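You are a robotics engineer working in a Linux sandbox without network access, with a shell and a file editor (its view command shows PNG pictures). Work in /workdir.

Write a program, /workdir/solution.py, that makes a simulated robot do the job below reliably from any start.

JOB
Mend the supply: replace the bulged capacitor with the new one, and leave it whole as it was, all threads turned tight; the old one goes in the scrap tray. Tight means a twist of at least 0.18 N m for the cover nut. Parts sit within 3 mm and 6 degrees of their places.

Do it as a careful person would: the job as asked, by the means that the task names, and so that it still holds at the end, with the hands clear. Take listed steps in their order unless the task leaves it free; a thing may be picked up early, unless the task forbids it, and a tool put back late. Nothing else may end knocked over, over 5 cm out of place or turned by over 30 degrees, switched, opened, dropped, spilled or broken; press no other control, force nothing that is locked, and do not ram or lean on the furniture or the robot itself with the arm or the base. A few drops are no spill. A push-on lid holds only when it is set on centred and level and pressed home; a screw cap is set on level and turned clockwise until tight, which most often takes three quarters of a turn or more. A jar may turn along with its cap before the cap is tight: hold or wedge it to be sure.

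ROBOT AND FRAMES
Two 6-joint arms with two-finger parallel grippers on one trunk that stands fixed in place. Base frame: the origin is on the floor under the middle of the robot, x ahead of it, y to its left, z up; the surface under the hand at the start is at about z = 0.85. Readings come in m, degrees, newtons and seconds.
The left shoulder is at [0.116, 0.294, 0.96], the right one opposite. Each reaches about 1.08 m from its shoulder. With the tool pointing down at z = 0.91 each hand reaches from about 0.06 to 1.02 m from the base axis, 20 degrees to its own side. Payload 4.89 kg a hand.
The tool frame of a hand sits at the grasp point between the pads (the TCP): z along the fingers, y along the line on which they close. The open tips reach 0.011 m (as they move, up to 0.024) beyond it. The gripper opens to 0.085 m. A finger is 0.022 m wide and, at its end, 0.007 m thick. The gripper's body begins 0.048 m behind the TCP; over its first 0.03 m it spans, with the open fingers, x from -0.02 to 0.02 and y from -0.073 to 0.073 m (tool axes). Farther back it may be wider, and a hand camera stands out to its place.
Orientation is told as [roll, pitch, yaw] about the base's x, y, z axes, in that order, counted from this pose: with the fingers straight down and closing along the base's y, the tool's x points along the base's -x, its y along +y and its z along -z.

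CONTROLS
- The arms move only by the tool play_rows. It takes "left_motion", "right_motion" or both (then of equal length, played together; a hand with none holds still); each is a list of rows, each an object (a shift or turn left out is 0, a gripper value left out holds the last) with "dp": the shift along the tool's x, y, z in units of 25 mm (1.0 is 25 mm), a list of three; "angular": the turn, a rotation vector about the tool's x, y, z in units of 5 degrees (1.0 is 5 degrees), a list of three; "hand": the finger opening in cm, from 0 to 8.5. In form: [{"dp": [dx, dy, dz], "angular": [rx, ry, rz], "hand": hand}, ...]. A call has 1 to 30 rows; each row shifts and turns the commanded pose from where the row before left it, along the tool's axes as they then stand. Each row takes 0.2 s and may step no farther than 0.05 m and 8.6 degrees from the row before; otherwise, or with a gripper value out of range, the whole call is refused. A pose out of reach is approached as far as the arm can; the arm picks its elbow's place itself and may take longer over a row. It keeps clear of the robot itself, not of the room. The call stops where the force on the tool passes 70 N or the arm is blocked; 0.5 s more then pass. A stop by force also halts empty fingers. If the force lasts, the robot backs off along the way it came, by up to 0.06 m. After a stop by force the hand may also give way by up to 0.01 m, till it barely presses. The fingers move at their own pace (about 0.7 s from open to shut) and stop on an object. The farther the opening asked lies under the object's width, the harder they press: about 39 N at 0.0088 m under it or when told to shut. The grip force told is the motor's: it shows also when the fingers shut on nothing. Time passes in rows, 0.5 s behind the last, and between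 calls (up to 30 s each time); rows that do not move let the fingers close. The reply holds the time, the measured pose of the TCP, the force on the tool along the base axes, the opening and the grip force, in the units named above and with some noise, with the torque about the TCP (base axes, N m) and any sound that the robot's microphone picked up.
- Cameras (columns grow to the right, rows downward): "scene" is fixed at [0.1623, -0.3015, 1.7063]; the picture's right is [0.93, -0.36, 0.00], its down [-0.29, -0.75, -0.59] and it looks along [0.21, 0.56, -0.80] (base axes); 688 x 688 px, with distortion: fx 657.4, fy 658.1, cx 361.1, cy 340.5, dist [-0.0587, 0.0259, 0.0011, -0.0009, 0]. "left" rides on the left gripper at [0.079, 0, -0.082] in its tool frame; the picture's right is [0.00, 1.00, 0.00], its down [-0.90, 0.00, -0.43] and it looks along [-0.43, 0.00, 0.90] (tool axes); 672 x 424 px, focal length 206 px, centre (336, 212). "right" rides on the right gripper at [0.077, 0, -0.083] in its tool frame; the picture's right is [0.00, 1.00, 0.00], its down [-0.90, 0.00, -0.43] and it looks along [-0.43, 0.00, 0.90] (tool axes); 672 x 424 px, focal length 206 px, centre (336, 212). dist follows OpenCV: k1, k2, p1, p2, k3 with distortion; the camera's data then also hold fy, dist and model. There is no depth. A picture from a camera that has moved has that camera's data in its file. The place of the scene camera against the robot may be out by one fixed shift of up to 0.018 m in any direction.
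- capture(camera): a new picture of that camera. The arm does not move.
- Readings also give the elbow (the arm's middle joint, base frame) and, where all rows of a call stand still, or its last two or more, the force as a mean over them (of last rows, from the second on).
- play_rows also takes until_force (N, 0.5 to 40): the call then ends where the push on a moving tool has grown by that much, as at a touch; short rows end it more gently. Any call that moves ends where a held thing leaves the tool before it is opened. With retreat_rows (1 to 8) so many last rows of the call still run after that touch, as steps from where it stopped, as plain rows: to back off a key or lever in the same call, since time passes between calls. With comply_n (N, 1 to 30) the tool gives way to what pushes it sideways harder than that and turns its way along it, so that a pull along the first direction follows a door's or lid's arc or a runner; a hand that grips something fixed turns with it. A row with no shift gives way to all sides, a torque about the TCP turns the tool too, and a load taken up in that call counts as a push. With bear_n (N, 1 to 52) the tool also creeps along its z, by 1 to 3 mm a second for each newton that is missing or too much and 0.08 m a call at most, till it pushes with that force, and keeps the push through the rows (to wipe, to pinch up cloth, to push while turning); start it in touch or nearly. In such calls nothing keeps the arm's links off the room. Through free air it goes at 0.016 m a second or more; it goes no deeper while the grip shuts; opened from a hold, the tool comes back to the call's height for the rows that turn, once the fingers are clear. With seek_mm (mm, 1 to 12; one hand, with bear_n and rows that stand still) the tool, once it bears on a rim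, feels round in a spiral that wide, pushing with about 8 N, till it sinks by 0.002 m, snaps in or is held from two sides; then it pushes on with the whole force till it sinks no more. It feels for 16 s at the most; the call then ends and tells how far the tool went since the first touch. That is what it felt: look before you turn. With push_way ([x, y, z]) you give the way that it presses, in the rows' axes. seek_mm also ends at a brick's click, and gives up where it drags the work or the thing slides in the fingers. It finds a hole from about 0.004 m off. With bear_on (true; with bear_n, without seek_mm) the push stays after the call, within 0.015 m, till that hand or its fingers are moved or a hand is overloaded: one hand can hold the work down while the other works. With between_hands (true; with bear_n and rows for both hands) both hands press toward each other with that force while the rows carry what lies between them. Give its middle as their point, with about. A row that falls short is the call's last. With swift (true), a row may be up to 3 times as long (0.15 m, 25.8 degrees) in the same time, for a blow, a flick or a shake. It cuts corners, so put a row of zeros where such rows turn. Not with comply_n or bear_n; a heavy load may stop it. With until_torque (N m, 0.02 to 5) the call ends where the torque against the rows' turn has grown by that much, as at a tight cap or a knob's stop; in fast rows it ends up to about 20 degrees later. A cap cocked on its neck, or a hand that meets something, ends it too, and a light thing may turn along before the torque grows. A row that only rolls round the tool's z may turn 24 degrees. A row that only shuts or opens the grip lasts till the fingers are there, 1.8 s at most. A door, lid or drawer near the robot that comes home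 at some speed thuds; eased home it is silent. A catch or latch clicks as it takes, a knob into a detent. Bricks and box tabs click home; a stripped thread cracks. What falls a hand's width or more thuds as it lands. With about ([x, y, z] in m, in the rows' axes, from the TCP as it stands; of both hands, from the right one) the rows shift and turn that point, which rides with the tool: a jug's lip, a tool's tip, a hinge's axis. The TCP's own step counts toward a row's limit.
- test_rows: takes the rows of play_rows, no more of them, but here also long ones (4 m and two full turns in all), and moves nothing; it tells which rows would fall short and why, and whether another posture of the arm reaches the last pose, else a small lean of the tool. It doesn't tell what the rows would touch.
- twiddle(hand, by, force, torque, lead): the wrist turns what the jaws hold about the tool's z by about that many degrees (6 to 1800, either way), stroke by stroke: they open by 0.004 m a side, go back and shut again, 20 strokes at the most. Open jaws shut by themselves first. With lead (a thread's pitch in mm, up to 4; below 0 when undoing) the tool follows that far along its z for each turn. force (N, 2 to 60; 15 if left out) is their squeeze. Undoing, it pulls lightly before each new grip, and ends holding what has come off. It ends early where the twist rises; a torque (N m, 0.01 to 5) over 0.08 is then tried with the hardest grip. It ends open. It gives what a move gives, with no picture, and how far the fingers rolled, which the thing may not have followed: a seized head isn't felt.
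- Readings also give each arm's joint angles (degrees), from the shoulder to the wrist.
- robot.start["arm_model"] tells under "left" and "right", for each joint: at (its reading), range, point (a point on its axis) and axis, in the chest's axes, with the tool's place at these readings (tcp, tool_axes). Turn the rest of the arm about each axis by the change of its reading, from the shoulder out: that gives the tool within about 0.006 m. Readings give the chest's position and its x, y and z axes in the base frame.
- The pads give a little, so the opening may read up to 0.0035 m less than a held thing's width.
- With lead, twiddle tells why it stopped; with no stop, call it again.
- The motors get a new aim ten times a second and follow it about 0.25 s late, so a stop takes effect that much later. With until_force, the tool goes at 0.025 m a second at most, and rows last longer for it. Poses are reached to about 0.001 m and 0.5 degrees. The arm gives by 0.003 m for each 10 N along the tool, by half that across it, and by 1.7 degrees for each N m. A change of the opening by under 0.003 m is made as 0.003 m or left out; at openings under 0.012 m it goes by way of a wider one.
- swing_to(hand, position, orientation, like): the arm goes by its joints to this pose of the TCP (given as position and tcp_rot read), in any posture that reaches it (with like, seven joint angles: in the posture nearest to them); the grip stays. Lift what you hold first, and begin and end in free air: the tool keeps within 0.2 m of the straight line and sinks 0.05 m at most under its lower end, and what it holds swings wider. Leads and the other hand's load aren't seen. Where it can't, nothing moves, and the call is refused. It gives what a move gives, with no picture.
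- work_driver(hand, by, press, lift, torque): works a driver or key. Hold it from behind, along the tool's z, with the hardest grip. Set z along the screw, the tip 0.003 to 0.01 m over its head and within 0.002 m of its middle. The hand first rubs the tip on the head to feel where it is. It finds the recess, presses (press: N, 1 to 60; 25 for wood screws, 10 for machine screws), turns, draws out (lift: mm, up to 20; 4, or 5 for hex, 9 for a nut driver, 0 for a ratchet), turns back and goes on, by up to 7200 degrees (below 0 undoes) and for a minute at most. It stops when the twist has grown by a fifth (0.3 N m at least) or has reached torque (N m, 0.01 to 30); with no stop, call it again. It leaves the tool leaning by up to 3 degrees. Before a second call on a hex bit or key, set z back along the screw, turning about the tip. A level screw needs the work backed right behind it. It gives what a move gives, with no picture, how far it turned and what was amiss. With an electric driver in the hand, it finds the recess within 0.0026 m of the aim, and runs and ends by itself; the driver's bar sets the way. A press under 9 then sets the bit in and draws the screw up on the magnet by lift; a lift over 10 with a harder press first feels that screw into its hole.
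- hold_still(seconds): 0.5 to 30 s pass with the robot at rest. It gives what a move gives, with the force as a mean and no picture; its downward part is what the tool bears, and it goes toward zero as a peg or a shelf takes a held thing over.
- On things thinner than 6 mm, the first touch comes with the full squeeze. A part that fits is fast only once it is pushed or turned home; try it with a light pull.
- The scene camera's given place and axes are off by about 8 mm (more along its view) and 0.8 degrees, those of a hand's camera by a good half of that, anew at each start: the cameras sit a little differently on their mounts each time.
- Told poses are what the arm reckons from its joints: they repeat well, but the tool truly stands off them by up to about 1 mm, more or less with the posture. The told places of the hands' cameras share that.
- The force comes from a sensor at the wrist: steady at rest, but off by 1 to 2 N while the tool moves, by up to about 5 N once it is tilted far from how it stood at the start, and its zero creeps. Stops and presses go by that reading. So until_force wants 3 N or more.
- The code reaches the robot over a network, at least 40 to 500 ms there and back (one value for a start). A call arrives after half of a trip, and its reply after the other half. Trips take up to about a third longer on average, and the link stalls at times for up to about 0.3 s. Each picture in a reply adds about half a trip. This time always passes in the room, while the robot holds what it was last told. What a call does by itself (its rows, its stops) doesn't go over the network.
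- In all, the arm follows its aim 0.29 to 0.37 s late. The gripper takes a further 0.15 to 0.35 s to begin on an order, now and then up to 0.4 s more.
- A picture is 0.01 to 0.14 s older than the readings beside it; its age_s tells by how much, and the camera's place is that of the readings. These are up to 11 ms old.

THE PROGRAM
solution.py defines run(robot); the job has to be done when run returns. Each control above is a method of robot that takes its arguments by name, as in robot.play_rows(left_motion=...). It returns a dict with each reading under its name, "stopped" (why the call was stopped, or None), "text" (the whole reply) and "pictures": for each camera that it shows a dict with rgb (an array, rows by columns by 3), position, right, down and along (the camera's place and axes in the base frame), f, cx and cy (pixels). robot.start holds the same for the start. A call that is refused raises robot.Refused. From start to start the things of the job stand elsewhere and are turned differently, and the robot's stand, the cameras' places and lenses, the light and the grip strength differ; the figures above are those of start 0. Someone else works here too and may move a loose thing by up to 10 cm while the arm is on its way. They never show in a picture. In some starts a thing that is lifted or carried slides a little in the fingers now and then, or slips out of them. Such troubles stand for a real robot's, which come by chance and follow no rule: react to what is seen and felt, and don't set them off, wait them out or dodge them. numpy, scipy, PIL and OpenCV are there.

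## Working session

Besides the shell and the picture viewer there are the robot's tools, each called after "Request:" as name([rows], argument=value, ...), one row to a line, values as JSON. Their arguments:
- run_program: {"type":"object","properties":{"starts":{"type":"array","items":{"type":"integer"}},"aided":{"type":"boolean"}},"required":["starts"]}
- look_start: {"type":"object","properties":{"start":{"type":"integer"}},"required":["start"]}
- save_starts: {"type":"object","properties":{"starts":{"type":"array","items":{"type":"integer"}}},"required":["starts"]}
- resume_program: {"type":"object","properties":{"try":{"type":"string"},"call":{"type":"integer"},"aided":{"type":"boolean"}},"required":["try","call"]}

Start 0 reads:
time_s: 0.0
left_position: [0.5764, 0.5018, 1.1649]
left_tcp_rot: [0.0, 0.0, 0.0]
left_force: [0.1, 0.0, 0.1]
left_moment: [0.0, 0.02, 0.0]
left_grip_width: 0.0852
left_gripper_force: 0.0
left_joint angles: [-23.9, 1.9, 0.0, 84.9, 86.8, 90.0, -23.9]
left_elbow: [0.0759, 0.4191, 1.3852]
right_position: [0.4681, -0.0747, 1.1868]
right_tcp_rot: [0.0, -0.1, 0.0]
right_force: [-0.1, -0.1, 0.1]
right_moment: [0.01, -0.02, 0.0]
right_grip_width: 0.0852
right_gripper_force: 0.1
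right_joint angles: [25.7, 3.8, 0.0, 79.6, 83.5, 90.0, 25.7]
right_elbow: [0.082, -0.4018, 1.3841]
chest position: [0.0, 0.0001, 0.9601]
chest axes: [[1.0, -0.0002, 0.0], [0.0002, 1.0, 0.0], [0.0, 0.0, 1.0]]
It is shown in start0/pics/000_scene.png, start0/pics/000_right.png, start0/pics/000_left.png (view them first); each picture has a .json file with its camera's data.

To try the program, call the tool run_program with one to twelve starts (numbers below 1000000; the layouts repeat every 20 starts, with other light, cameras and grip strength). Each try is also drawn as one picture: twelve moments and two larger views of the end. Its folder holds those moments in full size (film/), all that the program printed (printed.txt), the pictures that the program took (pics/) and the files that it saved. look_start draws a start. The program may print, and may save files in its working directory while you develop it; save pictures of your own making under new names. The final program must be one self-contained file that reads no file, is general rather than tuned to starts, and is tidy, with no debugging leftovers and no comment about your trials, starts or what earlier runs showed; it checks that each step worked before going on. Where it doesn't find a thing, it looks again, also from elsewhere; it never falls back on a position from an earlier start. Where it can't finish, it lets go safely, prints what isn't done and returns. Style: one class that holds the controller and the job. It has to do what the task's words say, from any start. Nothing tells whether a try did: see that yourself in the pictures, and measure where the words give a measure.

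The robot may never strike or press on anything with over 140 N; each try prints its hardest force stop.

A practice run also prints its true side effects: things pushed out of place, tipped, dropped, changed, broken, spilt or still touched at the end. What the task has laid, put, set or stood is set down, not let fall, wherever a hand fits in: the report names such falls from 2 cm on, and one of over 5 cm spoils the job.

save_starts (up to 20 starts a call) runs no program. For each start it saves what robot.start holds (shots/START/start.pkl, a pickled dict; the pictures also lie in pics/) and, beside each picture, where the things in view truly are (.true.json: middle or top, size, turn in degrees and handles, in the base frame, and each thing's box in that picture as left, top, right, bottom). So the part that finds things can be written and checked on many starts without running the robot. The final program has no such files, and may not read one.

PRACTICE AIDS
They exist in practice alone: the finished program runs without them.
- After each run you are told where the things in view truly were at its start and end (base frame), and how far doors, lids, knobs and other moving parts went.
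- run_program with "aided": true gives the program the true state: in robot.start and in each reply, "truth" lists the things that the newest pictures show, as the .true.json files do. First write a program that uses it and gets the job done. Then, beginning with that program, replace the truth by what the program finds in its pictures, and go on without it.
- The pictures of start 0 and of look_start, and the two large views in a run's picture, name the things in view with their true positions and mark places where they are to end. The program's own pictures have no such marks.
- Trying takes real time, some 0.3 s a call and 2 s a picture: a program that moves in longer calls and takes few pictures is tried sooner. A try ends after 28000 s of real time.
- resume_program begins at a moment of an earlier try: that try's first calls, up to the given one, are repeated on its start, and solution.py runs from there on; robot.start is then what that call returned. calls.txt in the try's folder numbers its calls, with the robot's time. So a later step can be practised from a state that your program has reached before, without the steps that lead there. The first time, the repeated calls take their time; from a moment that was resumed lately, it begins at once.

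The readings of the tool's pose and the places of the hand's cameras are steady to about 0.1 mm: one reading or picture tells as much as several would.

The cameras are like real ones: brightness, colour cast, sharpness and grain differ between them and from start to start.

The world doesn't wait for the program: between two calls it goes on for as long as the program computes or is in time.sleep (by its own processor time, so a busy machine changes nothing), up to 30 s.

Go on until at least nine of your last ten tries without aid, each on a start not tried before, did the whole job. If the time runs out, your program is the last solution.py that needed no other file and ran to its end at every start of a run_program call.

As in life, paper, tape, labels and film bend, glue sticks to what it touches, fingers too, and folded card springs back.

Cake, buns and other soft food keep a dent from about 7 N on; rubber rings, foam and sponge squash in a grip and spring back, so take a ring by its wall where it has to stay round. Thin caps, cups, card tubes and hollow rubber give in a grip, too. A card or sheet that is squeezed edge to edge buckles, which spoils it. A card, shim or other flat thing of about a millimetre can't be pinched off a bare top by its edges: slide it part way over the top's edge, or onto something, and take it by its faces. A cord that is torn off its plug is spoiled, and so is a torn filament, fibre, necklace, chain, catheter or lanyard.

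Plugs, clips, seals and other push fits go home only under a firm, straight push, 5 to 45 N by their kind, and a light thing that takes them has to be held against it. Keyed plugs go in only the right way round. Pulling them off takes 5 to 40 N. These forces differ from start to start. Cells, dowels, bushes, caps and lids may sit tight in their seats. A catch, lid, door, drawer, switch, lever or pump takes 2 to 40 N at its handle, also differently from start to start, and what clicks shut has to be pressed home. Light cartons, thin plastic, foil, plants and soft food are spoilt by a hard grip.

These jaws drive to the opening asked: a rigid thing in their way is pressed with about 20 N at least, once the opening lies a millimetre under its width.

```bash
cd /workdir; ls -laR . | head -50; cat start0/pics/*.json; nproc; free -g; python3 -V; python3 -c "import cv2, scipy, numpy; print(cv2.__version__, scipy.__version__, numpy.__version__)"; pip list 2>/dev/null
```

```text
.:
total 16
drwxr-xr-x  4 agent agent 4096 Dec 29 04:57 .
drwxr-xr-x 22 root  root  4096 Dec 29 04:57 ..
drwxr-xr-x  2 agent agent 4096 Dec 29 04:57 pics
drwxr-xr-x  3 agent agent 4096 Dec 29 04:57 start0

./pics:
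total 8
drwxr-xr-x 2 agent agent 4096 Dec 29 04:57 .
drwxr-xr-x 4 agent agent 4096 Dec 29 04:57 ..

./start0:
total 12
drwxr-xr-x 3 agent agent 4096 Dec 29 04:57 .
drwxr-xr-x 4 agent agent 4096 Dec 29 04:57 ..
drwxr-xr-x 2 agent agent 4096 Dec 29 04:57 pics

./start0/pics:
total 1548
drwxr-xr-x 2 agent agent   4096 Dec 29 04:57 .
drwxr-xr-x 3 agent agent   4096 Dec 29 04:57 ..
-rw-r--r-- 1 agent agent    193 Jan  1  1970 000_left.json
-rw-r--r-- 1 agent agent 436463 Jan  1  1970 000_left.png
-rw-r--r-- 1 agent agent    190 Jan  1  1970 000_right.json
-rw-r--r-- 1 agent agent 429369 Jan  1  1970 000_right.png
-rw-r--r-- 1 agent agent    277 Jan  1  1970 000_scene.json
-rw-r--r-- 1 agent agent 693484 Jan  1  1970 000_scene.png
{"position": [0.4974, 0.5018, 1.2468], "right": [0.0008, 1.0, 0.0004], "down": [0.9028, -0.0009, 0.4301], "along": [0.4302, -0.0, -0.9028], "f": 206.1, "cx": 336.0, "cy": 212.0, "age_s": 0.035}{"position": [0.3918, -0.0747, 1.2699], "right": [0.0, 1.0, 0.001], "down": [0.9024, -0.0004, 0.431], "along": [0.431, 0.0008, -0.9024], "f": 206.1, "cx": 336.0, "cy": 212.0, "age_s": 0.041}{"position": [0.1623, -0.3015, 1.7063], "right": [0.9336, -0.3582, 0.0], "down": [-0.2881, -0.7508, -0.5944], "along": [0.2129, 0.555, -0.8041], "f": 657.4, "cx": 361.1, "cy": 340.5, "fy": 658.1, "dist": [-0.0587, 0.0259, 0.0011, -0.0009, 0], "model": "radial", "age_s": 0.094}2
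               total        used        free      shared  buff/cache   available
Mem:               3           0           3           0           0           3
Swap:              0           0           0
Python 3.13.15
4.12.0 1.16.1 2.3.5
```

View /workdir/start0/pics/000_scene.png

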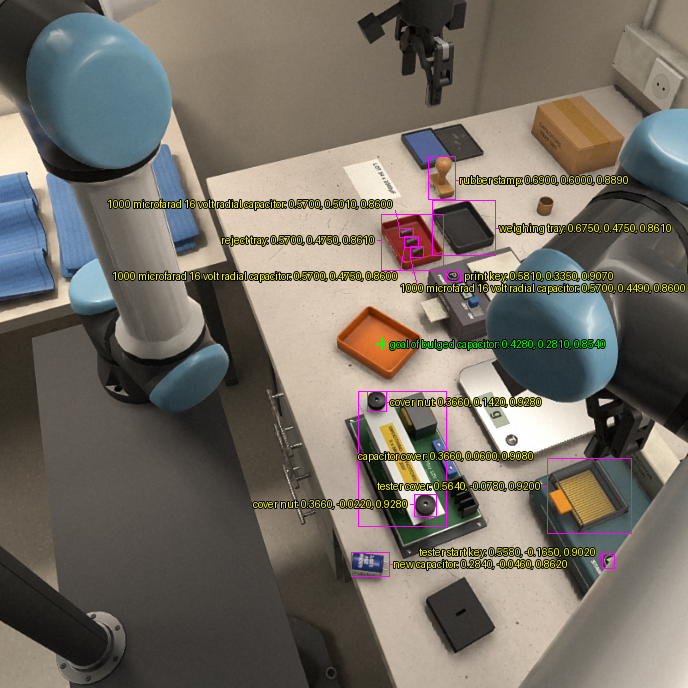

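View /workdir/start0/pics/000_right.png

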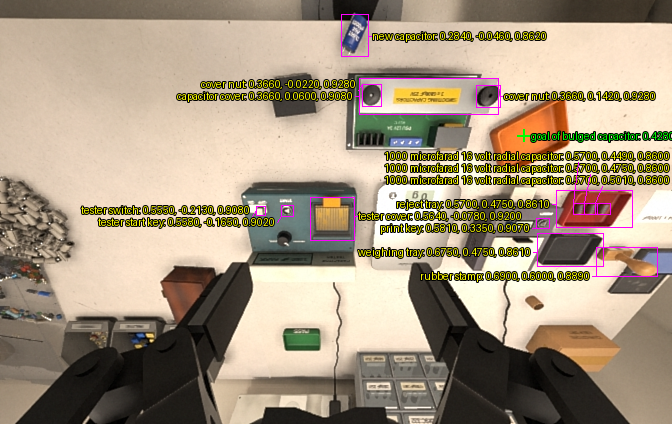

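View /workdir/start0/pics/000_left.png

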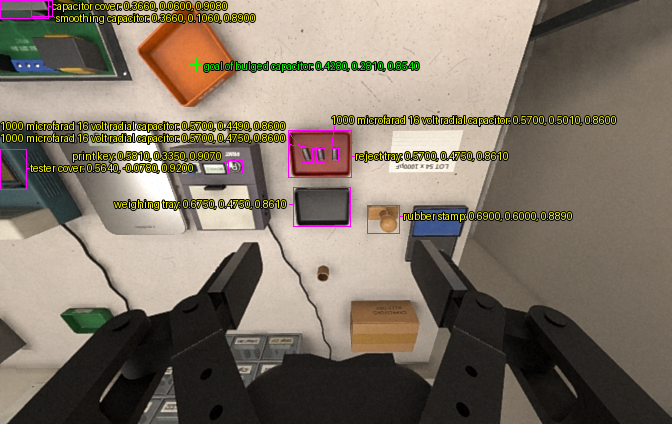

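Request:
save_starts(starts=[0,1,2,3,4,5,6,7,8,9,10,11,12,13,14,15,16,17,18,19])

```text
shots/0: start.pkl, pics/000_scene.true.json, pics/000_right.true.json, pics/000_left.true.json
shots/1: start.pkl, pics/000_scene.true.json, pics/000_right.true.json, pics/000_left.true.json
shots/2: start.pkl, pics/000_scene.true.json, pics/000_right.true.json, pics/000_left.true.json
shots/3: start.pkl, pics/000_scene.true.json, pics/000_right.true.json, pics/000_left.true.json
shots/4: start.pkl, pics/000_scene.true.json, pics/000_right.true.json, pics/000_left.true.json
shots/5: start.pkl, pics/000_scene.true.json, pics/000_right.true.json, pics/000_left.true.json
shots/6: start.pkl, pics/000_scene.true.json, pics/000_right.true.json, pics/000_left.true.json
shots/7: start.pkl, pics/000_scene.true.json, pics/000_right.true.json, pics/000_left.true.json
shots/8: start.pkl, pics/000_scene.true.json, pics/000_right.true.json, pics/000_left.true.json
shots/9: start.pkl, pics/000_scene.true.json, pics/000_right.true.json, pics/000_left.true.json
shots/10: start.pkl, pics/000_scene.true.json, pics/000_right.true.json, pics/000_left.true.json
shots/11: start.pkl, pics/000_scene.true.json, pics/000_right.true.json, pics/000_left.true.json
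shots/12: start.pkl, pics/000_scene.true.json, pics/000_right.true.json, pics/000_left.true.json
shots/13: start.pkl, pics/000_scene.true.json, pics/000_right.true.json, pics/000_left.true.json
shots/14: start.pkl, pics/000_scene.true.json, pics/000_right.true.json, pics/000_left.true.json
shots/15: start.pkl, pics/000_scene.true.json, pics/000_right.true.json, pics/000_left.true.json
shots/16: start.pkl, pics/000_scene.true.json, pics/000_right.true.json, pics/000_left.true.json
shots/17: start.pkl, pics/000_scene.true.json, pics/000_right.true.json, pics/000_left.true.json
shots/18: start.pkl, pics/000_scene.true.json, pics/000_right.true.json, pics/000_left.true.json
shots/19: start.pkl, pics/000_scene.true.json, pics/000_right.true.json, pics/000_left.true.json
```

```bash
cd /workdir; ls -R shots/0; cat shots/0/pics/000_scene.true.json; echo; cat shots/0/pics/000_right.true.json; echo; python3 -c "
import pickle
s=pickle.load(open('shots/0/start.pkl','rb'))
for k,v in s.items():
    if k!='pictures': print(k, ':', v)
print({k:{a:(b if a!='rgb' else b.shape) for a,b in v.items()} for k,v in s['pictures'].items()})
"
```

```text
shots/0:
pics
start.pkl

shots/0/pics:
000_left.json
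000_left.png
000_left.true.json
000_right.json
000_right.png
000_right.true.json
000_scene.json
000_scene.png
000_scene.true.json
{"time_s": 0.0, "things": [{"name": "capacitor cover", "centre": [0.366, 0.06, 0.908], "size": [0.194, 0.044, 0.024], "yaw": -90.0, "tilt": 0, "foot_top_z": [0.896, 0.92], "box": [358, 391, 446, 526]}, {"name": "smoothing capacitor", "centre": [0.366, 0.106, 0.89], "size": [0.025, 0.025, 0.047], "yaw": -90.0, "tilt": 0, "foot_top_z": [0.866, 0.913]}, {"name": "new capacitor", "centre": [0.284, -0.046, 0.862], "size": [0.025, 0.025, 0.047], "yaw": -28.0, "tilt": 90, "foot_top_z": [0.85, 0.875], "box": [351, 552, 389, 576]}, {"name": "cover nut", "centre": [0.366, 0.142, 0.928], "size": [0.026, 0.026, 0.016], "yaw": -90.0, "tilt": 0, "foot_top_z": [0.92, 0.936], "box": [367, 391, 386, 411]}, {"name": "cover nut", "centre": [0.366, -0.022, 0.928], "size": [0.026, 0.026, 0.016], "yaw": -90.0, "tilt": 0, "foot_top_z": [0.92, 0.936], "box": [414, 494, 436, 516]}, {"name": "scrap tray", "top": [0.428, 0.281, 0.854], "size": [0.1, 0.08], "yaw": 121.0}, {"name": "tester cover", "centre": [0.564, -0.078, 0.92], "handles": [[0.528, -0.078, 0.923]], "moves": "turns", "axis": [0.0, 1.0, 0.0], "pivot": [0.613, -0.078, 0.904], "now": -0.0, "shut_open": [0.0, 100.0], "box": [547, 458, 631, 533]}, {"name": "1000 microfarad 16 volt radial capacitor", "centre": [0.57, 0.501, 0.86], "size": [0.021, 0.013, 0.013], "yaw": 0.0, "tilt": 0, "foot_top_z": [0.854, 0.867], "box": [399, 228, 413, 237]}, {"name": "1000 microfarad 16 volt radial capacitor", "centre": [0.57, 0.475, 0.86], "size": [0.021, 0.013, 0.013], "yaw": 8.0, "tilt": 0, "foot_top_z": [0.854, 0.867], "box": [404, 236, 418, 247]}, {"name": "print key", "centre": [0.581, 0.335, 0.907], "handles": [[0.581,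 0.335, 0.908]], "moves": "slides", "axis": [0.0, 0.0, -1.0], "now": -0.0, "shut_open": [0.0, 0.002], "box": [446, 271, 460, 281]}, {"name": "1000 microfarad 16 volt radial capacitor", "centre": [0.57, 0.449, 0.86], "size": [0.021, 0.013, 0.013], "yaw": 16.0, "tilt": 0, "foot_top_z": [0.854, 0.867], "box": [410, 246, 423, 257]}, {"name": "reject tray", "centre": [0.57, 0.475, 0.861], "size": [0.11, 0.08, 0.022], "yaw": -90.0, "tilt": 0, "foot_top_z": [0.85, 0.872], "box": [381, 214, 443, 270]}, {"name": "tester start key", "centre": [0.558, -0.165, 0.902], "handles": [[0.558, -0.165, 0.903]], "moves": "slides", "axis": [0.0, 0.0, -1.0], "now": -0.0, "shut_open": [0.0, 0.002], "box": [602, 553, 614, 568]}, {"name": "tester switch", "centre": [0.555, -0.213, 0.908], "handles": [[0.555, -0.213, 0.91]], "moves": "slides", "axis": [0.0, -1.0, 0.0], "now": 0.0, "shut_open": [0.0, 0.014]}, {"name": "rubber stamp", "centre": [0.69, 0.6, 0.889], "size": [0.062, 0.032, 0.078], "yaw": -90.0, "tilt": 0, "foot_top_z": [0.85, 0.928], "handles": [[0.69, 0.6, 0.911]], "box": [428, 156, 455, 199]}, {"name": "weighing tray", "centre": [0.675, 0.475, 0.861], "size": [0.11, 0.08, 0.022], "yaw": -90.0, "tilt": 0, "foot_top_z": [0.85, 0.872], "box": [432, 200, 495, 255]}]}
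{"time_s": 0.0, "things": [{"name": "capacitor cover", "centre": [0.366, 0.06, 0.908], "size": [0.194, 0.044, 0.024], "yaw": -90.0, "tilt": 0, "foot_top_z": [0.896, 0.92], "box": [359, 78, 498, 114]}, {"name": "smoothing capacitor", "centre": [0.366, 0.106, 0.89], "size": [0.025, 0.025, 0.047], "yaw": -90.0, "tilt": 0, "foot_top_z": [0.866, 0.913]}, {"name": "new capacitor", "centre": [0.284, -0.046, 0.862], "size": [0.025, 0.025, 0.047], "yaw": -28.0, "tilt": 90, "foot_top_z": [0.85, 0.875], "box": [341, 14, 368, 56]}, {"name": "cover nut", "centre": [0.366, 0.142, 0.928], "size": [0.026, 0.026, 0.016], "yaw": -90.0, "tilt": 0, "foot_top_z": [0.92, 0.936], "box": [476, 85, 500, 107]}, {"name": "cover nut", "centre": [0.366, -0.022, 0.928], "size": [0.026, 0.026, 0.016], "yaw": -90.0, "tilt": 0, "foot_top_z": [0.92, 0.936], "box": [362, 84, 381, 106]}, {"name": "scrap tray", "top": [0.428, 0.281, 0.854], "size": [0.1, 0.08], "yaw": 121.0}, {"name": "tester cover", "centre": [0.564, -0.078, 0.92], "handles": [[0.528, -0.078, 0.923]], "moves": "turns", "axis": [0.0, 1.0, 0.0], "pivot": [0.613, -0.078, 0.904], "now": -0.0, "shut_open": [0.0, 100.0], "box": [310, 197, 354, 240]}, {"name": "1000 microfarad 16 volt radial capacitor", "centre": [0.57, 0.501, 0.86], "size": [0.021, 0.013, 0.013], "yaw": 0.0, "tilt": 0, "foot_top_z": [0.854, 0.867], "box": [595, 203, 610, 214]}, {"name": "1000 microfarad 16 volt radial capacitor", "centre": [0.57, 0.475, 0.86], "size": [0.021, 0.013, 0.013], "yaw": 8.0, "tilt": 0, "foot_top_z": [0.854, 0.867], "box": [584, 203, 597, 214]}, {"name": "print key", "centre": [0.581, 0.335, 0.907], "handles": [[0.581, 0.335, 0.908]], "moves": "slides", "axis": [0.0, 0.0, -1.0], "now": -0.0, "shut_open": [0.0, 0.002], "box": [536, 218, 549, 228]}, {"name":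 "1000 microfarad 16 volt radial capacitor", "centre": [0.57, 0.449, 0.86], "size": [0.021, 0.013, 0.013], "yaw": 16.0, "tilt": 0, "foot_top_z": [0.854, 0.867], "box": [573, 203, 584, 214]}, {"name": "reject tray", "centre": [0.57, 0.475, 0.861], "size": [0.11, 0.08, 0.022], "yaw": -90.0, "tilt": 0, "foot_top_z": [0.85, 0.872], "box": [556, 190, 632, 227]}, {"name": "tester start key", "centre": [0.558, -0.165, 0.902], "handles": [[0.558, -0.165, 0.903]], "moves": "slides", "axis": [0.0, 0.0, -1.0], "now": -0.0, "shut_open": [0.0, 0.002], "box": [281, 205, 293, 216]}, {"name": "tester switch", "centre": [0.555, -0.213, 0.908], "handles": [[0.555, -0.213, 0.91]], "moves": "slides", "axis": [0.0, -1.0, 0.0], "now": 0.0, "shut_open": [0.0, 0.014], "box": [256, 206, 265, 215]}, {"name": "rubber stamp", "centre": [0.69, 0.6, 0.889], "size": [0.062, 0.032, 0.078], "yaw": -90.0, "tilt": 0, "foot_top_z": [0.85, 0.928], "handles": [[0.69, 0.6, 0.911]], "box": [596, 247, 657, 276]}, {"name": "weighing tray", "centre": [0.675, 0.475, 0.861], "size": [0.11, 0.08, 0.022], "yaw": -90.0, "tilt": 0, "foot_top_z": [0.85, 0.872], "box": [537, 233, 603, 266]}]}
stopped : None
text : time_s: 0.0
left_position: [0.5764, 0.5018, 1.1649]
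left_tcp_rot: [0.0, 0.0, 0.0]
left_force: [0.1, 0.0, 0.1]
left_moment: [0.0, 0.02, 0.0]
left_grip_width: 0.0852
left_gripper_force: 0.0
left_joint angles: [-23.9, 1.9, 0.0, 84.9, 86.8, 90.0, -23.9]
left_elbow: [0.0759, 0.4191, 1.3852]
right_position: [0.4681, -0.0747, 1.1868]
right_tcp_rot: [0.0, -0.1, 0.0]
right_force: [-0.1, -0.1, 0.1]
right_moment: [0.01, -0.02, 0.0]
right_grip_width: 0.0852
right_gripper_force: 0.1
right_joint angles: [25.7, 3.8, 0.0, 79.6, 83.5, 90.0, 25.7]
right_elbow: [0.082, -0.4018, 1.3841]
chest position: [0.0, 0.0001, 0.9601]
chest axes: [[1.0, -0.0002, 0.0], [0.0002, 1.0, 0.0], [0.0, 0.0, 1.0]]
time_s : 0.0
left_position : [0.5764, 0.5018, 1.1649]
left_tcp_rot : [0.0, 0.0, 0.0]
left_force : [0.1, 0.0, 0.1]
left_moment : [0.0, 0.02, 0.0]
left_grip_width : 0.0852
left_gripper_force : 0.0
left_joint angles : [-23.9, 1.9, 0.0, 84.9, 86.8, 90.0, -23.9]
left_elbow : [0.0759, 0.4191, 1.3852]
right_position : [0.4681, -0.0747, 1.1868]
right_tcp_rot : [0.0, -0.1, 0.0]
right_force : [-0.1, -0.1, 0.1]
right_moment : [0.01, -0.02, 0.0]
right_grip_width : 0.0852
right_gripper_force : 0.1
right_joint angles : [25.7, 3.8, 0.0, 79.6, 83.5, 90.0, 25.7]
right_elbow : [0.082, -0.4018, 1.3841]
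chest position : [0.0, 0.0001, 0.9601]
chest axes : [[1.0, -0.0002, 0.0], [0.0002, 1.0, 0.0], [0.0, 0.0, 1.0]]
arm_model : {'left': {'at': [-23.86, 1.87, 0.01, 84.92, 86.79, 89.97, -23.89], 'range': [[-170.0, 170.0], [-95.0, 112.0], [0.0, 0.0], [2.0, 164.0], [-66.0, 273.0], [-170.0, 170.0], [-175.0, 175.0]], 'point': [[0.06, 0.42, 0.0], [0.1158, 0.2938, 0.0], [0.1158, 0.2938, 0.0], [0.0755, 0.4192, 0.4248], [0.4334, 0.5776, 0.4467], [0.4848, 0.4614, 0.4467], [0.5763, 0.5018, 0.3467]], 'axis': [[0.0, 0.0, -1.0], [-0.4046, 0.9145, 0.0], [0.0, 0.0, 0.0], [-0.4046, 0.9145, 0.0], [0.4046, -0.9145, 0.0], [0.9145, 0.4046, 0.0], [-0.0002, 0.0004, 1.0]], 'slides': [False, False, False, False, False, False, False], 'tcp': [0.5763, 0.5018, 0.2047], 'tool_axes': [[-1.0, 0.0004, -0.0002], [0.0004, 1.0, -0.0004], [0.0002, -0.0004, -1.0]]}, 'right': {'at': [25.74, 3.79, 0.0, 79.63, 83.48, 90.0, 25.72], 'range': [[-170.0, 170.0], [-95.0, 112.0], [0.0, 0.0], [2.0, 164.0], [-66.0, 273.0], [-170.0, 170.0], [-175.0, 175.0]], 'point': [[0.06, -0.42, 0.0], [0.0001, -0.2957, 0.0], [0.0001, -0.2957, 0.0], [0.0823, -0.4015, 0.4241], [0.433, -0.2324, 0.469], [0.3779, -0.118, 0.469], [0.468, -0.0745, 0.3691]], 'axis': [[0.0, 0.0, 1.0], [-0.4343, 0.9008, 0.0], [0.0, 0.0, 0.0], [-0.4343, 0.9008, 0.0], [0.4343, -0.9008, 0.0], [-0.9008, -0.4343, -0.001], [0.001, 0.0004, -1.0]], 'slides': [False, False, False, False, False, False, False], 'tcp': [0.4682, -0.0744, 0.227], 'tool_axes': [[-1.0, -0.0004, -0.001], [-0.0004, 1.0, 0.0004], [0.001, 0.0004, -1.0]]}}
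{'scene': {'position': array([ 0.1623, -0.3015,  1.7063]), 'right': array([ 0.9336, -0.3582,  0.    ]), 'down': array([-0.2881, -0.7508, -0.5944]), 'along': array([ 0.2129,  0.555 , -0.8041]), 'f': 657.4, 'cx': 361.1, 'cy': 340.5, 'fy': 658.1, 'dist': array([-0.0587,  0.0259,  0.0011, -0.0009,  0.    ]), 'model': 'radial', 'age_s': 0.094, 'rgb': (688, 688, 3)}, 'right': {'position': array([ 0.3918, -0.0747,  1.2699]), 'right': array([0.   , 1.   , 0.001]), 'down': array([ 9.024e-01, -4.000e-04,  4.310e-01]), 'along': array([ 4.310e-01,  8.000e-04, -9.024e-01]), 'f': 206.1, 'cx': 336.0, 'cy': 212.0, 'age_s': 0.041, 'rgb': (424, 672, 3)}, 'left': {'position': array([0.4974, 0.5018, 1.2468]), 'right': array([8.e-04, 1.e+00, 4.e-04]), 'down': array([ 9.028e-01, -9.000e-04,  4.301e-01]), 'along': array([ 0.4302, -0.    , -0.9028]), 'f': 206.1, 'cx': 336.0, 'cy': 212.0, 'age_s': 0.035, 'rgb': (424, 672, 3)}}
```

```bash
cd /workdir; mkdir -p dev; cat > dev/summ.py <<'E'
import json,pickle
for s in range(20):
    seen={}
    for c in ('scene','right','left'):
        for t in json.load(open(f'shots/{s}/pics/000_{c}.true.json'))['things']:
            seen[(t['name'],tuple(t.get('centre',t.get('top'))))]=t
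    st=pickle.load(open(f'shots/{s}/start.pkl','rb'))
    print('==',s,'L',st['left_position'],st['left_tcp_rot'],'R',st['right_position'],st['right_tcp_rot'],'chest',st['chest position'],'scene',st['pictures']['scene']['position'])
    oth=[]
    for (n,c),t in seen.items():
        if any(k in n for k in ('capacitor cover','smoothing','new cap','nut','scrap','bulged')):
            print('   ',n,c,t.get('size'),t.get('yaw'),t.get('tilt'),t.get('foot_top_z'))
        else: oth.append(n)
    if s<3: print('    others',set(oth))
E
python3 dev/summ.py
python3 -c "
from PIL import Image
for k in range(4):
    W=Image.new('RGB',(688*3,688*2))
    for i in range(5):
        W.paste(Image.open(f'shots/{k*5+i}/pics/000_scene.png'),((i%3)*688,(i//3)*688))
    W.save(f'dev/sc{k}.png')
"
```

```text
== 0 L [0.5764, 0.5018, 1.1649] [0.0, 0.0, 0.0] R [0.4681, -0.0747, 1.1868] [0.0, -0.1, 0.0] chest [0.0, 0.0001, 0.9601] scene [ 0.1623 -0.3015  1.7063]
    capacitor cover (0.366, 0.06, 0.908) [0.194, 0.044, 0.024] -90.0 0 [0.896, 0.92]
    smoothing capacitor (0.366, 0.106, 0.89) [0.025, 0.025, 0.047] -90.0 0 [0.866, 0.913]
    new capacitor (0.284, -0.046, 0.862) [0.025, 0.025, 0.047] -28.0 90 [0.85, 0.875]
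    cover nut (0.366, 0.142, 0.928) [0.026, 0.026, 0.016] -90.0 0 [0.92, 0.936]
    cover nut (0.366, -0.022, 0.928) [0.026, 0.026, 0.016] -90.0 0 [0.92, 0.936]
    scrap tray (0.428, 0.281, 0.854) [0.1, 0.08] 121.0 None None
    others {'1000 microfarad 16 volt radial capacitor', 'tester cover', 'reject tray', 'print key', 'weighing tray', 'tester start key', 'rubber stamp', 'tester switch'}
== 1 L [0.4976, 0.2581, 1.1875] [0.0, -0.1, 0.0] R [0.5616, -0.2824, 1.1446] [0.0, 0.1, 0.0] chest [0.0, -0.0, 0.9598] scene [0.9496 0.0777 1.5282]
    capacitor cover (0.416, -0.04, 0.908) [0.194, 0.044, 0.024] -90.0 0 [0.896, 0.92]
    smoothing capacitor (0.416, 0.006, 0.89) [0.025, 0.025, 0.047] -90.0 0 [0.866, 0.913]
    new capacitor (0.329, -0.119, 0.862) [0.025, 0.025, 0.047] -139.0 90 [0.85, 0.875]
    smoothing capacitor (0.416, -0.086, 0.89) [0.025, 0.025, 0.047] -90.0 0 [0.866, 0.913]
    cover nut (0.416, 0.042, 0.928) [0.026, 0.026, 0.016] -90.0 0 [0.92, 0.936]
    cover nut (0.416, -0.122, 0.928) [0.026, 0.026, 0.016] -90.0 0 [0.92, 0.936]
    bulged capacitor (0.416, -0.04, 0.89) [0.025, 0.025, 0.047] -90.0 0 [0.866, 0.913]
    scrap tray (0.489, 0.191, 0.854) [0.1, 0.08] -111.0 None None
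    others {'capacitor tester', 'tester dial', 'printer switch', 'tester cover', 'print key', 'tester start key', 'small foam holder', 'tester switch'}
== 2 L [0.5578, 0.3339, 1.1676] [0.0, 0.0, 0.0] R [0.4673, -0.0826, 1.1723] [0.0, 0.0, 0.0] chest [-0.0, 0.0001, 0.96] scene [0.8505 0.339  1.5821]
    capacitor cover (0.416, 0.06, 0.908) [0.194, 0.044, 0.024] -90.0 0 [0.896, 0.92]
    smoothing capacitor (0.416, 0.106, 0.89) [0.025, 0.025, 0.047] -90.0 0 [0.866, 0.913]
    new capacitor (0.498, -0.14, 0.862) [0.025, 0.025, 0.047] -98.0 90 [0.848, 0.877]
    smoothing capacitor (0.416, 0.014, 0.89) [0.025, 0.025, 0.047] -90.0 0 [0.866, 0.913]
    cover nut (0.416, 0.142, 0.928) [0.026, 0.026, 0.016] -90.0 0 [0.92, 0.936]
    cover nut (0.416, -0.022, 0.928) [0.026, 0.026, 0.016] -90.0 0 [0.92, 0.936]
    bulged capacitor (0.416, 0.06, 0.89) [0.025, 0.025, 0.047] -90.0 0 [0.866, 0.913]
    scrap tray (0.432, 0.282, 0.854) [0.1, 0.08] -66.0 None None
    others {'label printer', 'printer lid', 'printer switch', 'tester cover', 'print key', 'tester start key', 'small foam holder', 'tester switch'}
== 3 L [0.5016, 0.25, 1.2171] [-0.1, 0.0, -0.2] R [0.5153, -0.2208, 1.1431] [0.0, 0.0, 0.0] chest [-0.0, -0.0001, 0.9599] scene [-0.0869  0.9714  1.3557]
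    capacitor cover (0.466, -0.04, 0.908) [0.194, 0.044, 0.024] -90.0 0 [0.896, 0.92]
    smoothing capacitor (0.466, 0.006, 0.89) [0.025, 0.025, 0.047] -90.0 0 [0.866, 0.913]
    new capacitor (0.391, -0.075, 0.862) [0.025, 0.025, 0.047] -80.0 90 [0.85, 0.875]
    smoothing capacitor (0.466, -0.086, 0.89) [0.025, 0.025, 0.047] -90.0 0 [0.866, 0.913]
    cover nut (0.466, 0.042, 0.928) [0.026, 0.026, 0.016] -90.0 0 [0.92, 0.936]
    cover nut (0.466, -0.122, 0.928) [0.026, 0.026, 0.016] -90.0 0 [0.92, 0.936]
    bulged capacitor (0.466, -0.04, 0.89) [0.025, 0.025, 0.047] -90.0 0 [0.866, 0.913]
    scrap tray (0.513, 0.139, 0.854) [0.1, 0.08] -6.0 None None
== 4 L [0.536, 0.1644, 1.1678] [0.0, 0.0, 0.0] R [0.5453, -0.3058, 1.2099] [0.0, -0.1, 0.1] chest [-0.0, 0.0001, 0.9598] scene [ 1.0182 -0.3509  1.2859]
    capacitor cover (0.416, -0.04, 0.908) [0.194, 0.044, 0.024] -90.0 0 [0.896, 0.92]
    smoothing capacitor (0.416, 0.006, 0.89) [0.025, 0.025, 0.047] -90.0 0 [0.866, 0.913]
    new capacitor (0.343, -0.178, 0.862) [0.025, 0.025, 0.047] -16.0 90 [0.85, 0.875]
    smoothing capacitor (0.416, -0.086, 0.89) [0.025, 0.025, 0.047] -90.0 0 [0.866, 0.913]
    cover nut (0.416, 0.042, 0.928) [0.026, 0.026, 0.016] -90.0 0 [0.92, 0.936]
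    cover nut (0.416, -0.122, 0.928) [0.026, 0.026, 0.016] -90.0 0 [0.92, 0.936]
    bulged capacitor (0.416, -0.04, 0.89) [0.025, 0.025, 0.047] -90.0 0 [0.866, 0.913]
    scrap tray (0.472, 0.145, 0.854) [0.1, 0.08] -90.0 None None
    scrap tray (0.472, 0.145, 0.863) [0.11, 0.09, 0.026] -90.0 0 [0.85, 0.876]
== 5 L [0.5207, 0.2062, 1.185] [0.0, -0.1, 0.0] R [0.5095, -0.2344, 1.2137] [0.0, 0.0, -0.2] chest [0.0001, 0.0001, 0.9602] scene [ 0.0552 -0.6358  1.2579]
    capacitor cover (0.466, -0.04, 0.908) [0.194, 0.044, 0.024] -90.0 0 [0.896, 0.92]
    smoothing capacitor (0.466, 0.006, 0.89) [0.025, 0.025, 0.047] -90.0 0 [0.866, 0.913]
    new capacitor (0.567, -0.188, 0.862) [0.025, 0.025, 0.047] -77.0 90 [0.85, 0.875]
    smoothing capacitor (0.466, -0.086, 0.89) [0.025, 0.025, 0.047] -90.0 0 [0.866, 0.913]
    cover nut (0.466, 0.042, 0.928) [0.026, 0.026, 0.016] -90.0 0 [0.92, 0.936]
    cover nut (0.466, -0.122, 0.928) [0.026, 0.026, 0.016] -90.0 0 [0.92, 0.936]
    bulged capacitor (0.466, -0.04, 0.89) [0.025, 0.025, 0.047] -90.0 0 [0.866, 0.913]
    scrap tray (0.496, 0.161, 0.854) [0.1, 0.08] -99.0 None None
    scrap tray (0.496, 0.161, 0.863) [0.11, 0.09, 0.026] -99.0 0 [0.85, 0.876]
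== 6 L [0.4969, 0.4067, 1.12] [0.0, 0.0, 0.0] R [0.4664, -0.0812, 1.1906] [0.1, 0.0, 0.0] chest [-0.0, 0.0001, 0.9601] scene [0.9713 0.1883 1.3547]
    capacitor cover (0.316, 0.06, 0.908) [0.194, 0.044, 0.024] -90.0 0 [0.896, 0.92]
    smoothing capacitor (0.316, 0.106, 0.89) [0.025, 0.025, 0.047] -90.0 0 [0.866, 0.913]
    new capacitor (0.25, -0.042, 0.862) [0.025, 0.025, 0.047] -135.0 90 [0.85, 0.875]
    smoothing capacitor (0.316, 0.014, 0.89) [0.025, 0.025, 0.047] -90.0 0 [0.866, 0.913]
    cover nut (0.316, 0.142, 0.928) [0.026, 0.026, 0.016] -90.0 0 [0.92, 0.936]
    cover nut (0.316, -0.022, 0.928) [0.026, 0.026, 0.016] -90.0 0 [0.92, 0.936]
    bulged capacitor (0.316, 0.06, 0.89) [0.025, 0.025, 0.047] -90.0 0 [0.866, 0.913]
    scrap tray (0.358, 0.311, 0.854) [0.1, 0.08] -114.0 None None
== 7 L [0.4745, 0.2983, 1.1724] [0.0, 0.0, 0.0] R [0.5324, -0.1744, 1.146] [-0.1, -0.1, 0.1] chest [-0.0001, 0.0001, 0.96] scene [0.948  0.71   1.6641]
    capacitor cover (0.366, 0.01, 0.908) [0.194, 0.044, 0.024] -90.0 0 [0.896, 0.92]
    smoothing capacitor (0.366, 0.056, 0.89) [0.025, 0.025, 0.047] -90.0 0 [0.866, 0.913]
    new capacitor (0.369, -0.213, 0.862) [0.025, 0.025, 0.047] -53.0 90 [0.845, 0.88]
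    smoothing capacitor (0.366, -0.036, 0.89) [0.025, 0.025, 0.047] -90.0 0 [0.866, 0.913]
    cover nut (0.366, 0.092, 0.928) [0.026, 0.026, 0.016] -90.0 0 [0.92, 0.936]
    cover nut (0.366, -0.072, 0.928) [0.026, 0.026, 0.016] -90.0 0 [0.92, 0.936]
    bulged capacitor (0.366, 0.01, 0.89) [0.025, 0.025, 0.047] -90.0 0 [0.866, 0.913]
    scrap tray (0.348, 0.245, 0.854) [0.1, 0.08] -74.0 None None
== 8 L [0.604, 0.292, 1.1592] [0.0, -0.1, 0.1] R [0.5765, -0.2732, 1.1524] [0.0, 0.0, -0.1] chest [0.0001, -0.0001, 0.9599] scene [1.0661 0.205  1.4215]
    capacitor cover (0.466, 0.01, 0.908) [0.194, 0.044, 0.024] -90.0 0 [0.896, 0.92]
    smoothing capacitor (0.466, 0.056, 0.89) [0.025, 0.025, 0.047] -90.0 0 [0.866, 0.913]
    new capacitor (0.456, -0.234, 0.862) [0.025, 0.025, 0.047] 175.0 90 [0.85, 0.875]
    smoothing capacitor (0.466, -0.036, 0.89) [0.025, 0.025, 0.047] -90.0 0 [0.866, 0.913]
    cover nut (0.466, 0.092, 0.928) [0.026, 0.026, 0.016] -90.0 0 [0.92, 0.936]
    cover nut (0.466, -0.072, 0.928) [0.026, 0.026, 0.016] -90.0 0 [0.92, 0.936]
    bulged capacitor (0.466, 0.01, 0.89) [0.025, 0.025, 0.047] -90.0 0 [0.866, 0.913]
    scrap tray (0.463, 0.216, 0.854) [0.1, 0.08] -74.0 None None
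== 9 L [0.5058, 0.2428, 1.1729] [0.0, 0.0, 0.1] R [0.518, -0.213, 1.1302] [0.1, 0.0, -0.1] chest [0.0, 0.0, 0.9599] scene [-0.1357  0.8621  1.4612]
    capacitor cover (0.516, -0.04, 0.908) [0.194, 0.044, 0.024] -90.0 0 [0.896, 0.92]
    smoothing capacitor (0.516, 0.006, 0.89) [0.025, 0.025, 0.047] -90.0 0 [0.866, 0.913]
    new capacitor (0.609, -0.204, 0.862) [0.025, 0.025, 0.047] 147.0 90 [0.85, 0.875]
    smoothing capacitor (0.516, -0.086, 0.89) [0.025, 0.025, 0.047] -90.0 0 [0.866, 0.913]
    cover nut (0.516, 0.042, 0.928) [0.026, 0.026, 0.016] -90.0 0 [0.92, 0.936]
    cover nut (0.516, -0.122, 0.928) [0.026, 0.026, 0.016] -90.0 0 [0.92, 0.936]
    bulged capacitor (0.516, -0.04, 0.89) [0.025, 0.025, 0.047] -90.0 0 [0.866, 0.913]
    scrap tray (0.526, 0.169, 0.854) [0.1, 0.08] -90.0 None None
    scrap tray (0.526, 0.169, 0.863) [0.11, 0.09, 0.026] -90.0 0 [0.85, 0.876]
== 10 L [0.4969, 0.2589, 1.14] [0.0, 0.0, 0.0] R [0.4613, -0.11, 1.2223] [0.1, -0.1, 0.0] chest [0.0001, -0.0002, 0.9601] scene [-0.0754  1.0614  1.267 ]
    capacitor cover (0.366, 0.01, 0.908) [0.194, 0.044, 0.024] -90.0 0 [0.896, 0.92]
    smoothing capacitor (0.366, 0.056, 0.89) [0.025, 0.025, 0.047] -90.0 0 [0.866, 0.913]
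    new capacitor (0.286, -0.169, 0.862) [0.025, 0.025, 0.047] -135.0 90 [0.85, 0.875]
    smoothing capacitor (0.366, -0.036, 0.89) [0.025, 0.025, 0.047] -90.0 0 [0.866, 0.913]
    cover nut (0.366, 0.092, 0.928) [0.026, 0.026, 0.016] -90.0 0 [0.92, 0.936]
    cover nut (0.366, -0.072, 0.928) [0.026, 0.026, 0.016] -90.0 0 [0.92, 0.936]
    bulged capacitor (0.366, 0.01, 0.89) [0.025, 0.025, 0.047] -90.0 0 [0.866, 0.913]
    scrap tray (0.358, 0.195, 0.854) [0.1, 0.08] -89.0 None None
    scrap tray (0.358, 0.195, 0.863) [0.11, 0.09, 0.026] -89.0 0 [0.85, 0.876]
== 11 L [0.5418, 0.1419, 1.1473] [0.0, 0.0, -0.1] R [0.5574, -0.2328, 1.1719] [0.0, 0.0, 0.0] chest [0.0, 0.0001, 0.9601] scene [ 1.0254 -0.2993  1.2046]
    capacitor cover (0.366, -0.04, 0.908) [0.194, 0.044, 0.024] -90.0 0 [0.896, 0.92]
    smoothing capacitor (0.366, 0.006, 0.89) [0.025, 0.025, 0.047] -90.0 0 [0.866, 0.913]
    new capacitor (0.345, -0.289, 0.862) [0.025, 0.025, 0.047] 31.0 90 [0.85, 0.875]
    smoothing capacitor (0.366, -0.086, 0.89) [0.025, 0.025, 0.047] -90.0 0 [0.866, 0.913]
    cover nut (0.366, 0.042, 0.928) [0.026, 0.026, 0.016] -90.0 0 [0.92, 0.936]
    cover nut (0.366, -0.122, 0.928) [0.026, 0.026, 0.016] -90.0 0 [0.92, 0.936]
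    bulged capacitor (0.366, -0.04, 0.89) [0.025, 0.025, 0.047] -90.0 0 [0.866, 0.913]
    scrap tray (0.348, 0.179, 0.854) [0.1, 0.08] -84.0 None None
== 12 L [0.5068, 0.2394, 1.2189] [0.0, 0.0, 0.0] R [0.5043, -0.2442, 1.1695] [-0.1, 0.1, -0.1] chest [-0.0001, 0.0001, 0.9601] scene [0.8868 0.4937 1.2409]
    capacitor cover (0.416, -0.04, 0.908) [0.194, 0.044, 0.024] -90.0 0 [0.896, 0.92]
    smoothing capacitor (0.416, 0.006, 0.89) [0.025, 0.025, 0.047] -90.0 0 [0.866, 0.913]
    new capacitor (0.515, -0.045, 0.862) [0.025, 0.025, 0.047] 94.0 90 [0.85, 0.875]
    smoothing capacitor (0.416, -0.086, 0.89) [0.025, 0.025, 0.047] -90.0 0 [0.866, 0.913]
    cover nut (0.416, 0.042, 0.928) [0.026, 0.026, 0.016] -90.0 0 [0.92, 0.936]
    cover nut (0.416, -0.122, 0.928) [0.026, 0.026, 0.016] -90.0 0 [0.92, 0.936]
    bulged capacitor (0.416, -0.04, 0.89) [0.025, 0.025, 0.047] -90.0 0 [0.866, 0.913]
    scrap tray (0.434, 0.211, 0.854) [0.1, 0.08] -99.0 None None
== 13 L [0.5967, 0.212, 1.1206] [0.0, 0.1, 0.0] R [0.498, -0.2566, 1.1422] [0.0, 0.0, 0.1] chest [0.0, -0.0002, 0.96] scene [ 0.0321 -0.6396  1.1937]
    capacitor cover (0.416, -0.04, 0.908) [0.194, 0.044, 0.024] -90.0 0 [0.896, 0.92]
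    smoothing capacitor (0.416, 0.006, 0.89) [0.025, 0.025, 0.047] -90.0 0 [0.866, 0.913]
    new capacitor (0.518, -0.164, 0.862) [0.025, 0.025, 0.047] -6.0 90 [0.848, 0.877]
    smoothing capacitor (0.416, -0.086, 0.89) [0.025, 0.025, 0.047] -90.0 0 [0.866, 0.913]
    cover nut (0.416, 0.042, 0.928) [0.026, 0.026, 0.016] -90.0 0 [0.92, 0.936]
    cover nut (0.416, -0.122, 0.928) [0.026, 0.026, 0.016] -90.0 0 [0.92, 0.936]
    bulged capacitor (0.416, -0.04, 0.89) [0.025, 0.025, 0.047] -90.0 0 [0.866, 0.913]
    scrap tray (0.427, 0.196, 0.854) [0.1, 0.08] -91.0 None None
== 14 L [0.5005, 0.2521, 1.137] [0.0, 0.1, -0.1] R [0.4933, -0.2666, 1.134] [-0.1, 0.0, -0.1] chest [-0.0001, -0.0, 0.96] scene [ 0.0399 -0.6313  1.1966]
    capacitor cover (0.466, -0.04, 0.908) [0.194, 0.044, 0.024] -90.0 0 [0.896, 0.92]
    smoothing capacitor (0.466, 0.006, 0.89) [0.025, 0.025, 0.047] -90.0 0 [0.866, 0.913]
    new capacitor (0.543, -0.174, 0.862) [0.025, 0.025, 0.047] -137.0 90 [0.845, 0.88]
    smoothing capacitor (0.466, -0.086, 0.89) [0.025, 0.025, 0.047] -90.0 0 [0.866, 0.913]
    cover nut (0.466, 0.042, 0.928) [0.026, 0.026, 0.016] -90.0 0 [0.92, 0.936]
    cover nut (0.466, -0.122, 0.928) [0.026, 0.026, 0.016] -90.0 0 [0.92, 0.936]
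    bulged capacitor (0.466, -0.04, 0.89) [0.025, 0.025, 0.047] -90.0 0 [0.866, 0.913]
    scrap tray (0.524, 0.169, 0.854) [0.1, 0.08] -70.0 None None
    scrap tray (0.524, 0.169, 0.863) [0.11, 0.09, 0.026] -70.0 0 [0.85, 0.876]
== 15 L [0.51, 0.232, 1.1201] [0.0, 0.1, -0.1] R [0.4945, -0.264, 1.1815] [0.0, 0.0, 0.0] chest [0.0, 0.0001, 0.9601] scene [-0.1358  0.8896  1.3715]
    capacitor cover (0.516, -0.04, 0.908) [0.194, 0.044, 0.024] -90.0 0 [0.896, 0.92]
    smoothing capacitor (0.516, 0.006, 0.89) [0.025, 0.025, 0.047] -90.0 0 [0.866, 0.913]
    new capacitor (0.581, -0.241, 0.862) [0.025, 0.025, 0.047] -168.0 90 [0.85, 0.875]
    smoothing capacitor (0.516, -0.086, 0.89) [0.025, 0.025, 0.047] -90.0 0 [0.866, 0.913]
    cover nut (0.516, 0.042, 0.928) [0.026, 0.026, 0.016] -90.0 0 [0.92, 0.936]
    cover nut (0.516, -0.122, 0.928) [0.026, 0.026, 0.016] -90.0 0 [0.92, 0.936]
    bulged capacitor (0.516, -0.04, 0.89) [0.025, 0.025, 0.047] -90.0 0 [0.866, 0.913]
    scrap tray (0.505, 0.18, 0.854) [0.1, 0.08] -12.0 None None
    scrap tray (0.505, 0.18, 0.863) [0.11, 0.09, 0.026] -12.0 0 [0.85, 0.876]
== 16 L [0.5457, 0.2691, 1.1987] [0.0, 0.0, 0.0] R [0.5194, -0.21, 1.1614] [-0.1, 0.0, 0.0] chest [0.0002, 0.0001, 0.96] scene [ 0.8525 -0.1179  1.5945]
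    capacitor cover (0.366, 0.01, 0.908) [0.194, 0.044, 0.024] -90.0 0 [0.896, 0.92]
    smoothing capacitor (0.366, 0.056, 0.89) [0.025, 0.025, 0.047] -90.0 0 [0.866, 0.913]
    new capacitor (0.398, -0.164, 0.862) [0.025, 0.025, 0.047] 141.0 90 [0.848, 0.877]
    smoothing capacitor (0.366, -0.036, 0.89) [0.025, 0.025, 0.047] -90.0 0 [0.866, 0.913]
    cover nut (0.366, 0.092, 0.928) [0.026, 0.026, 0.016] -90.0 0 [0.92, 0.936]
    cover nut (0.366, -0.072, 0.928) [0.026, 0.026, 0.016] -90.0 0 [0.92, 0.936]
    bulged capacitor (0.366, 0.01, 0.89) [0.025, 0.025, 0.047] -90.0 0 [0.866, 0.913]
    scrap tray (0.39, 0.223, 0.854) [0.1, 0.08] 64.0 None None
== 17 L [0.5275, 0.1895, 1.1889] [0.0, 0.0, 0.0] R [0.5251, -0.1952, 1.1927] [0.0, 0.0, 0.0] chest [-0.0, -0.0001, 0.9599] scene [0.1293 0.6751 1.4111]
    capacitor cover (0.366, 0.01, 0.908) [0.194, 0.044, 0.024] -90.0 0 [0.896, 0.92]
    smoothing capacitor (0.366, 0.056, 0.89) [0.025, 0.025, 0.047] -90.0 0 [0.866, 0.913]
    new capacitor (0.324, -0.248, 0.862) [0.025, 0.025, 0.047] 24.0 90 [0.85, 0.875]
    cover nut (0.366, 0.092, 0.928) [0.026, 0.026, 0.016] -90.0 0 [0.92, 0.936]
    cover nut (0.366, -0.072, 0.928) [0.026, 0.026, 0.016] -90.0 0 [0.92, 0.936]
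    scrap tray (0.424, 0.227, 0.854) [0.1, 0.08] -115.0 None None
== 18 L [0.5197, 0.2092, 1.1838] [0.0, 0.0, 0.0] R [0.5207, -0.2074, 1.1674] [0.0, 0.0, -0.1] chest [0.0, -0.0, 0.9602] scene [0.7327 0.4815 1.5097]
    capacitor cover (0.416, -0.04, 0.908) [0.194, 0.044, 0.024] -90.0 0 [0.896, 0.92]
    smoothing capacitor (0.416, 0.006, 0.89) [0.025, 0.025, 0.047] -90.0 0 [0.866, 0.913]
    new capacitor (0.528, -0.177, 0.862) [0.025, 0.025, 0.047] -150.0 90 [0.848, 0.877]
    cover nut (0.416, 0.042, 0.928) [0.026, 0.026, 0.016] -90.0 0 [0.92, 0.936]
    cover nut (0.416, -0.122, 0.928) [0.026, 0.026, 0.016] -90.0 0 [0.92, 0.936]
    scrap tray (0.41, 0.17, 0.854) [0.1, 0.08] -69.0 None None
== 19 L [0.493, 0.3544, 1.1889] [0.0, 0.0, 0.0] R [0.4685, -0.0734, 1.1618] [0.3, 0.1, -0.3] chest [-0.0, 0.0, 0.9601] scene [0.8297 0.6384 1.1717]
    capacitor cover (0.316, 0.06, 0.908) [0.194, 0.044, 0.024] -90.0 0 [0.896, 0.92]
    smoothing capacitor (0.316, 0.106, 0.89) [0.025, 0.025, 0.047] -90.0 0 [0.866, 0.913]
    new capacitor (0.246, -0.198, 0.862) [0.025, 0.025, 0.047] -110.0 90 [0.85, 0.875]
    smoothing capacitor (0.316, 0.014, 0.89) [0.025, 0.025, 0.047] -90.0 0 [0.866, 0.913]
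    cover nut (0.316, 0.142, 0.928) [0.026, 0.026, 0.016] -90.0 0 [0.92, 0.936]
    cover nut (0.316, -0.022, 0.928) [0.026, 0.026, 0.016] -90.0 0 [0.92, 0.936]
    bulged capacitor (0.316, 0.06, 0.89) [0.025, 0.025, 0.047] -90.0 0 [0.866, 0.913]
    scrap tray (0.323, 0.242, 0.854) [0.1, 0.08] -18.0 None None
```

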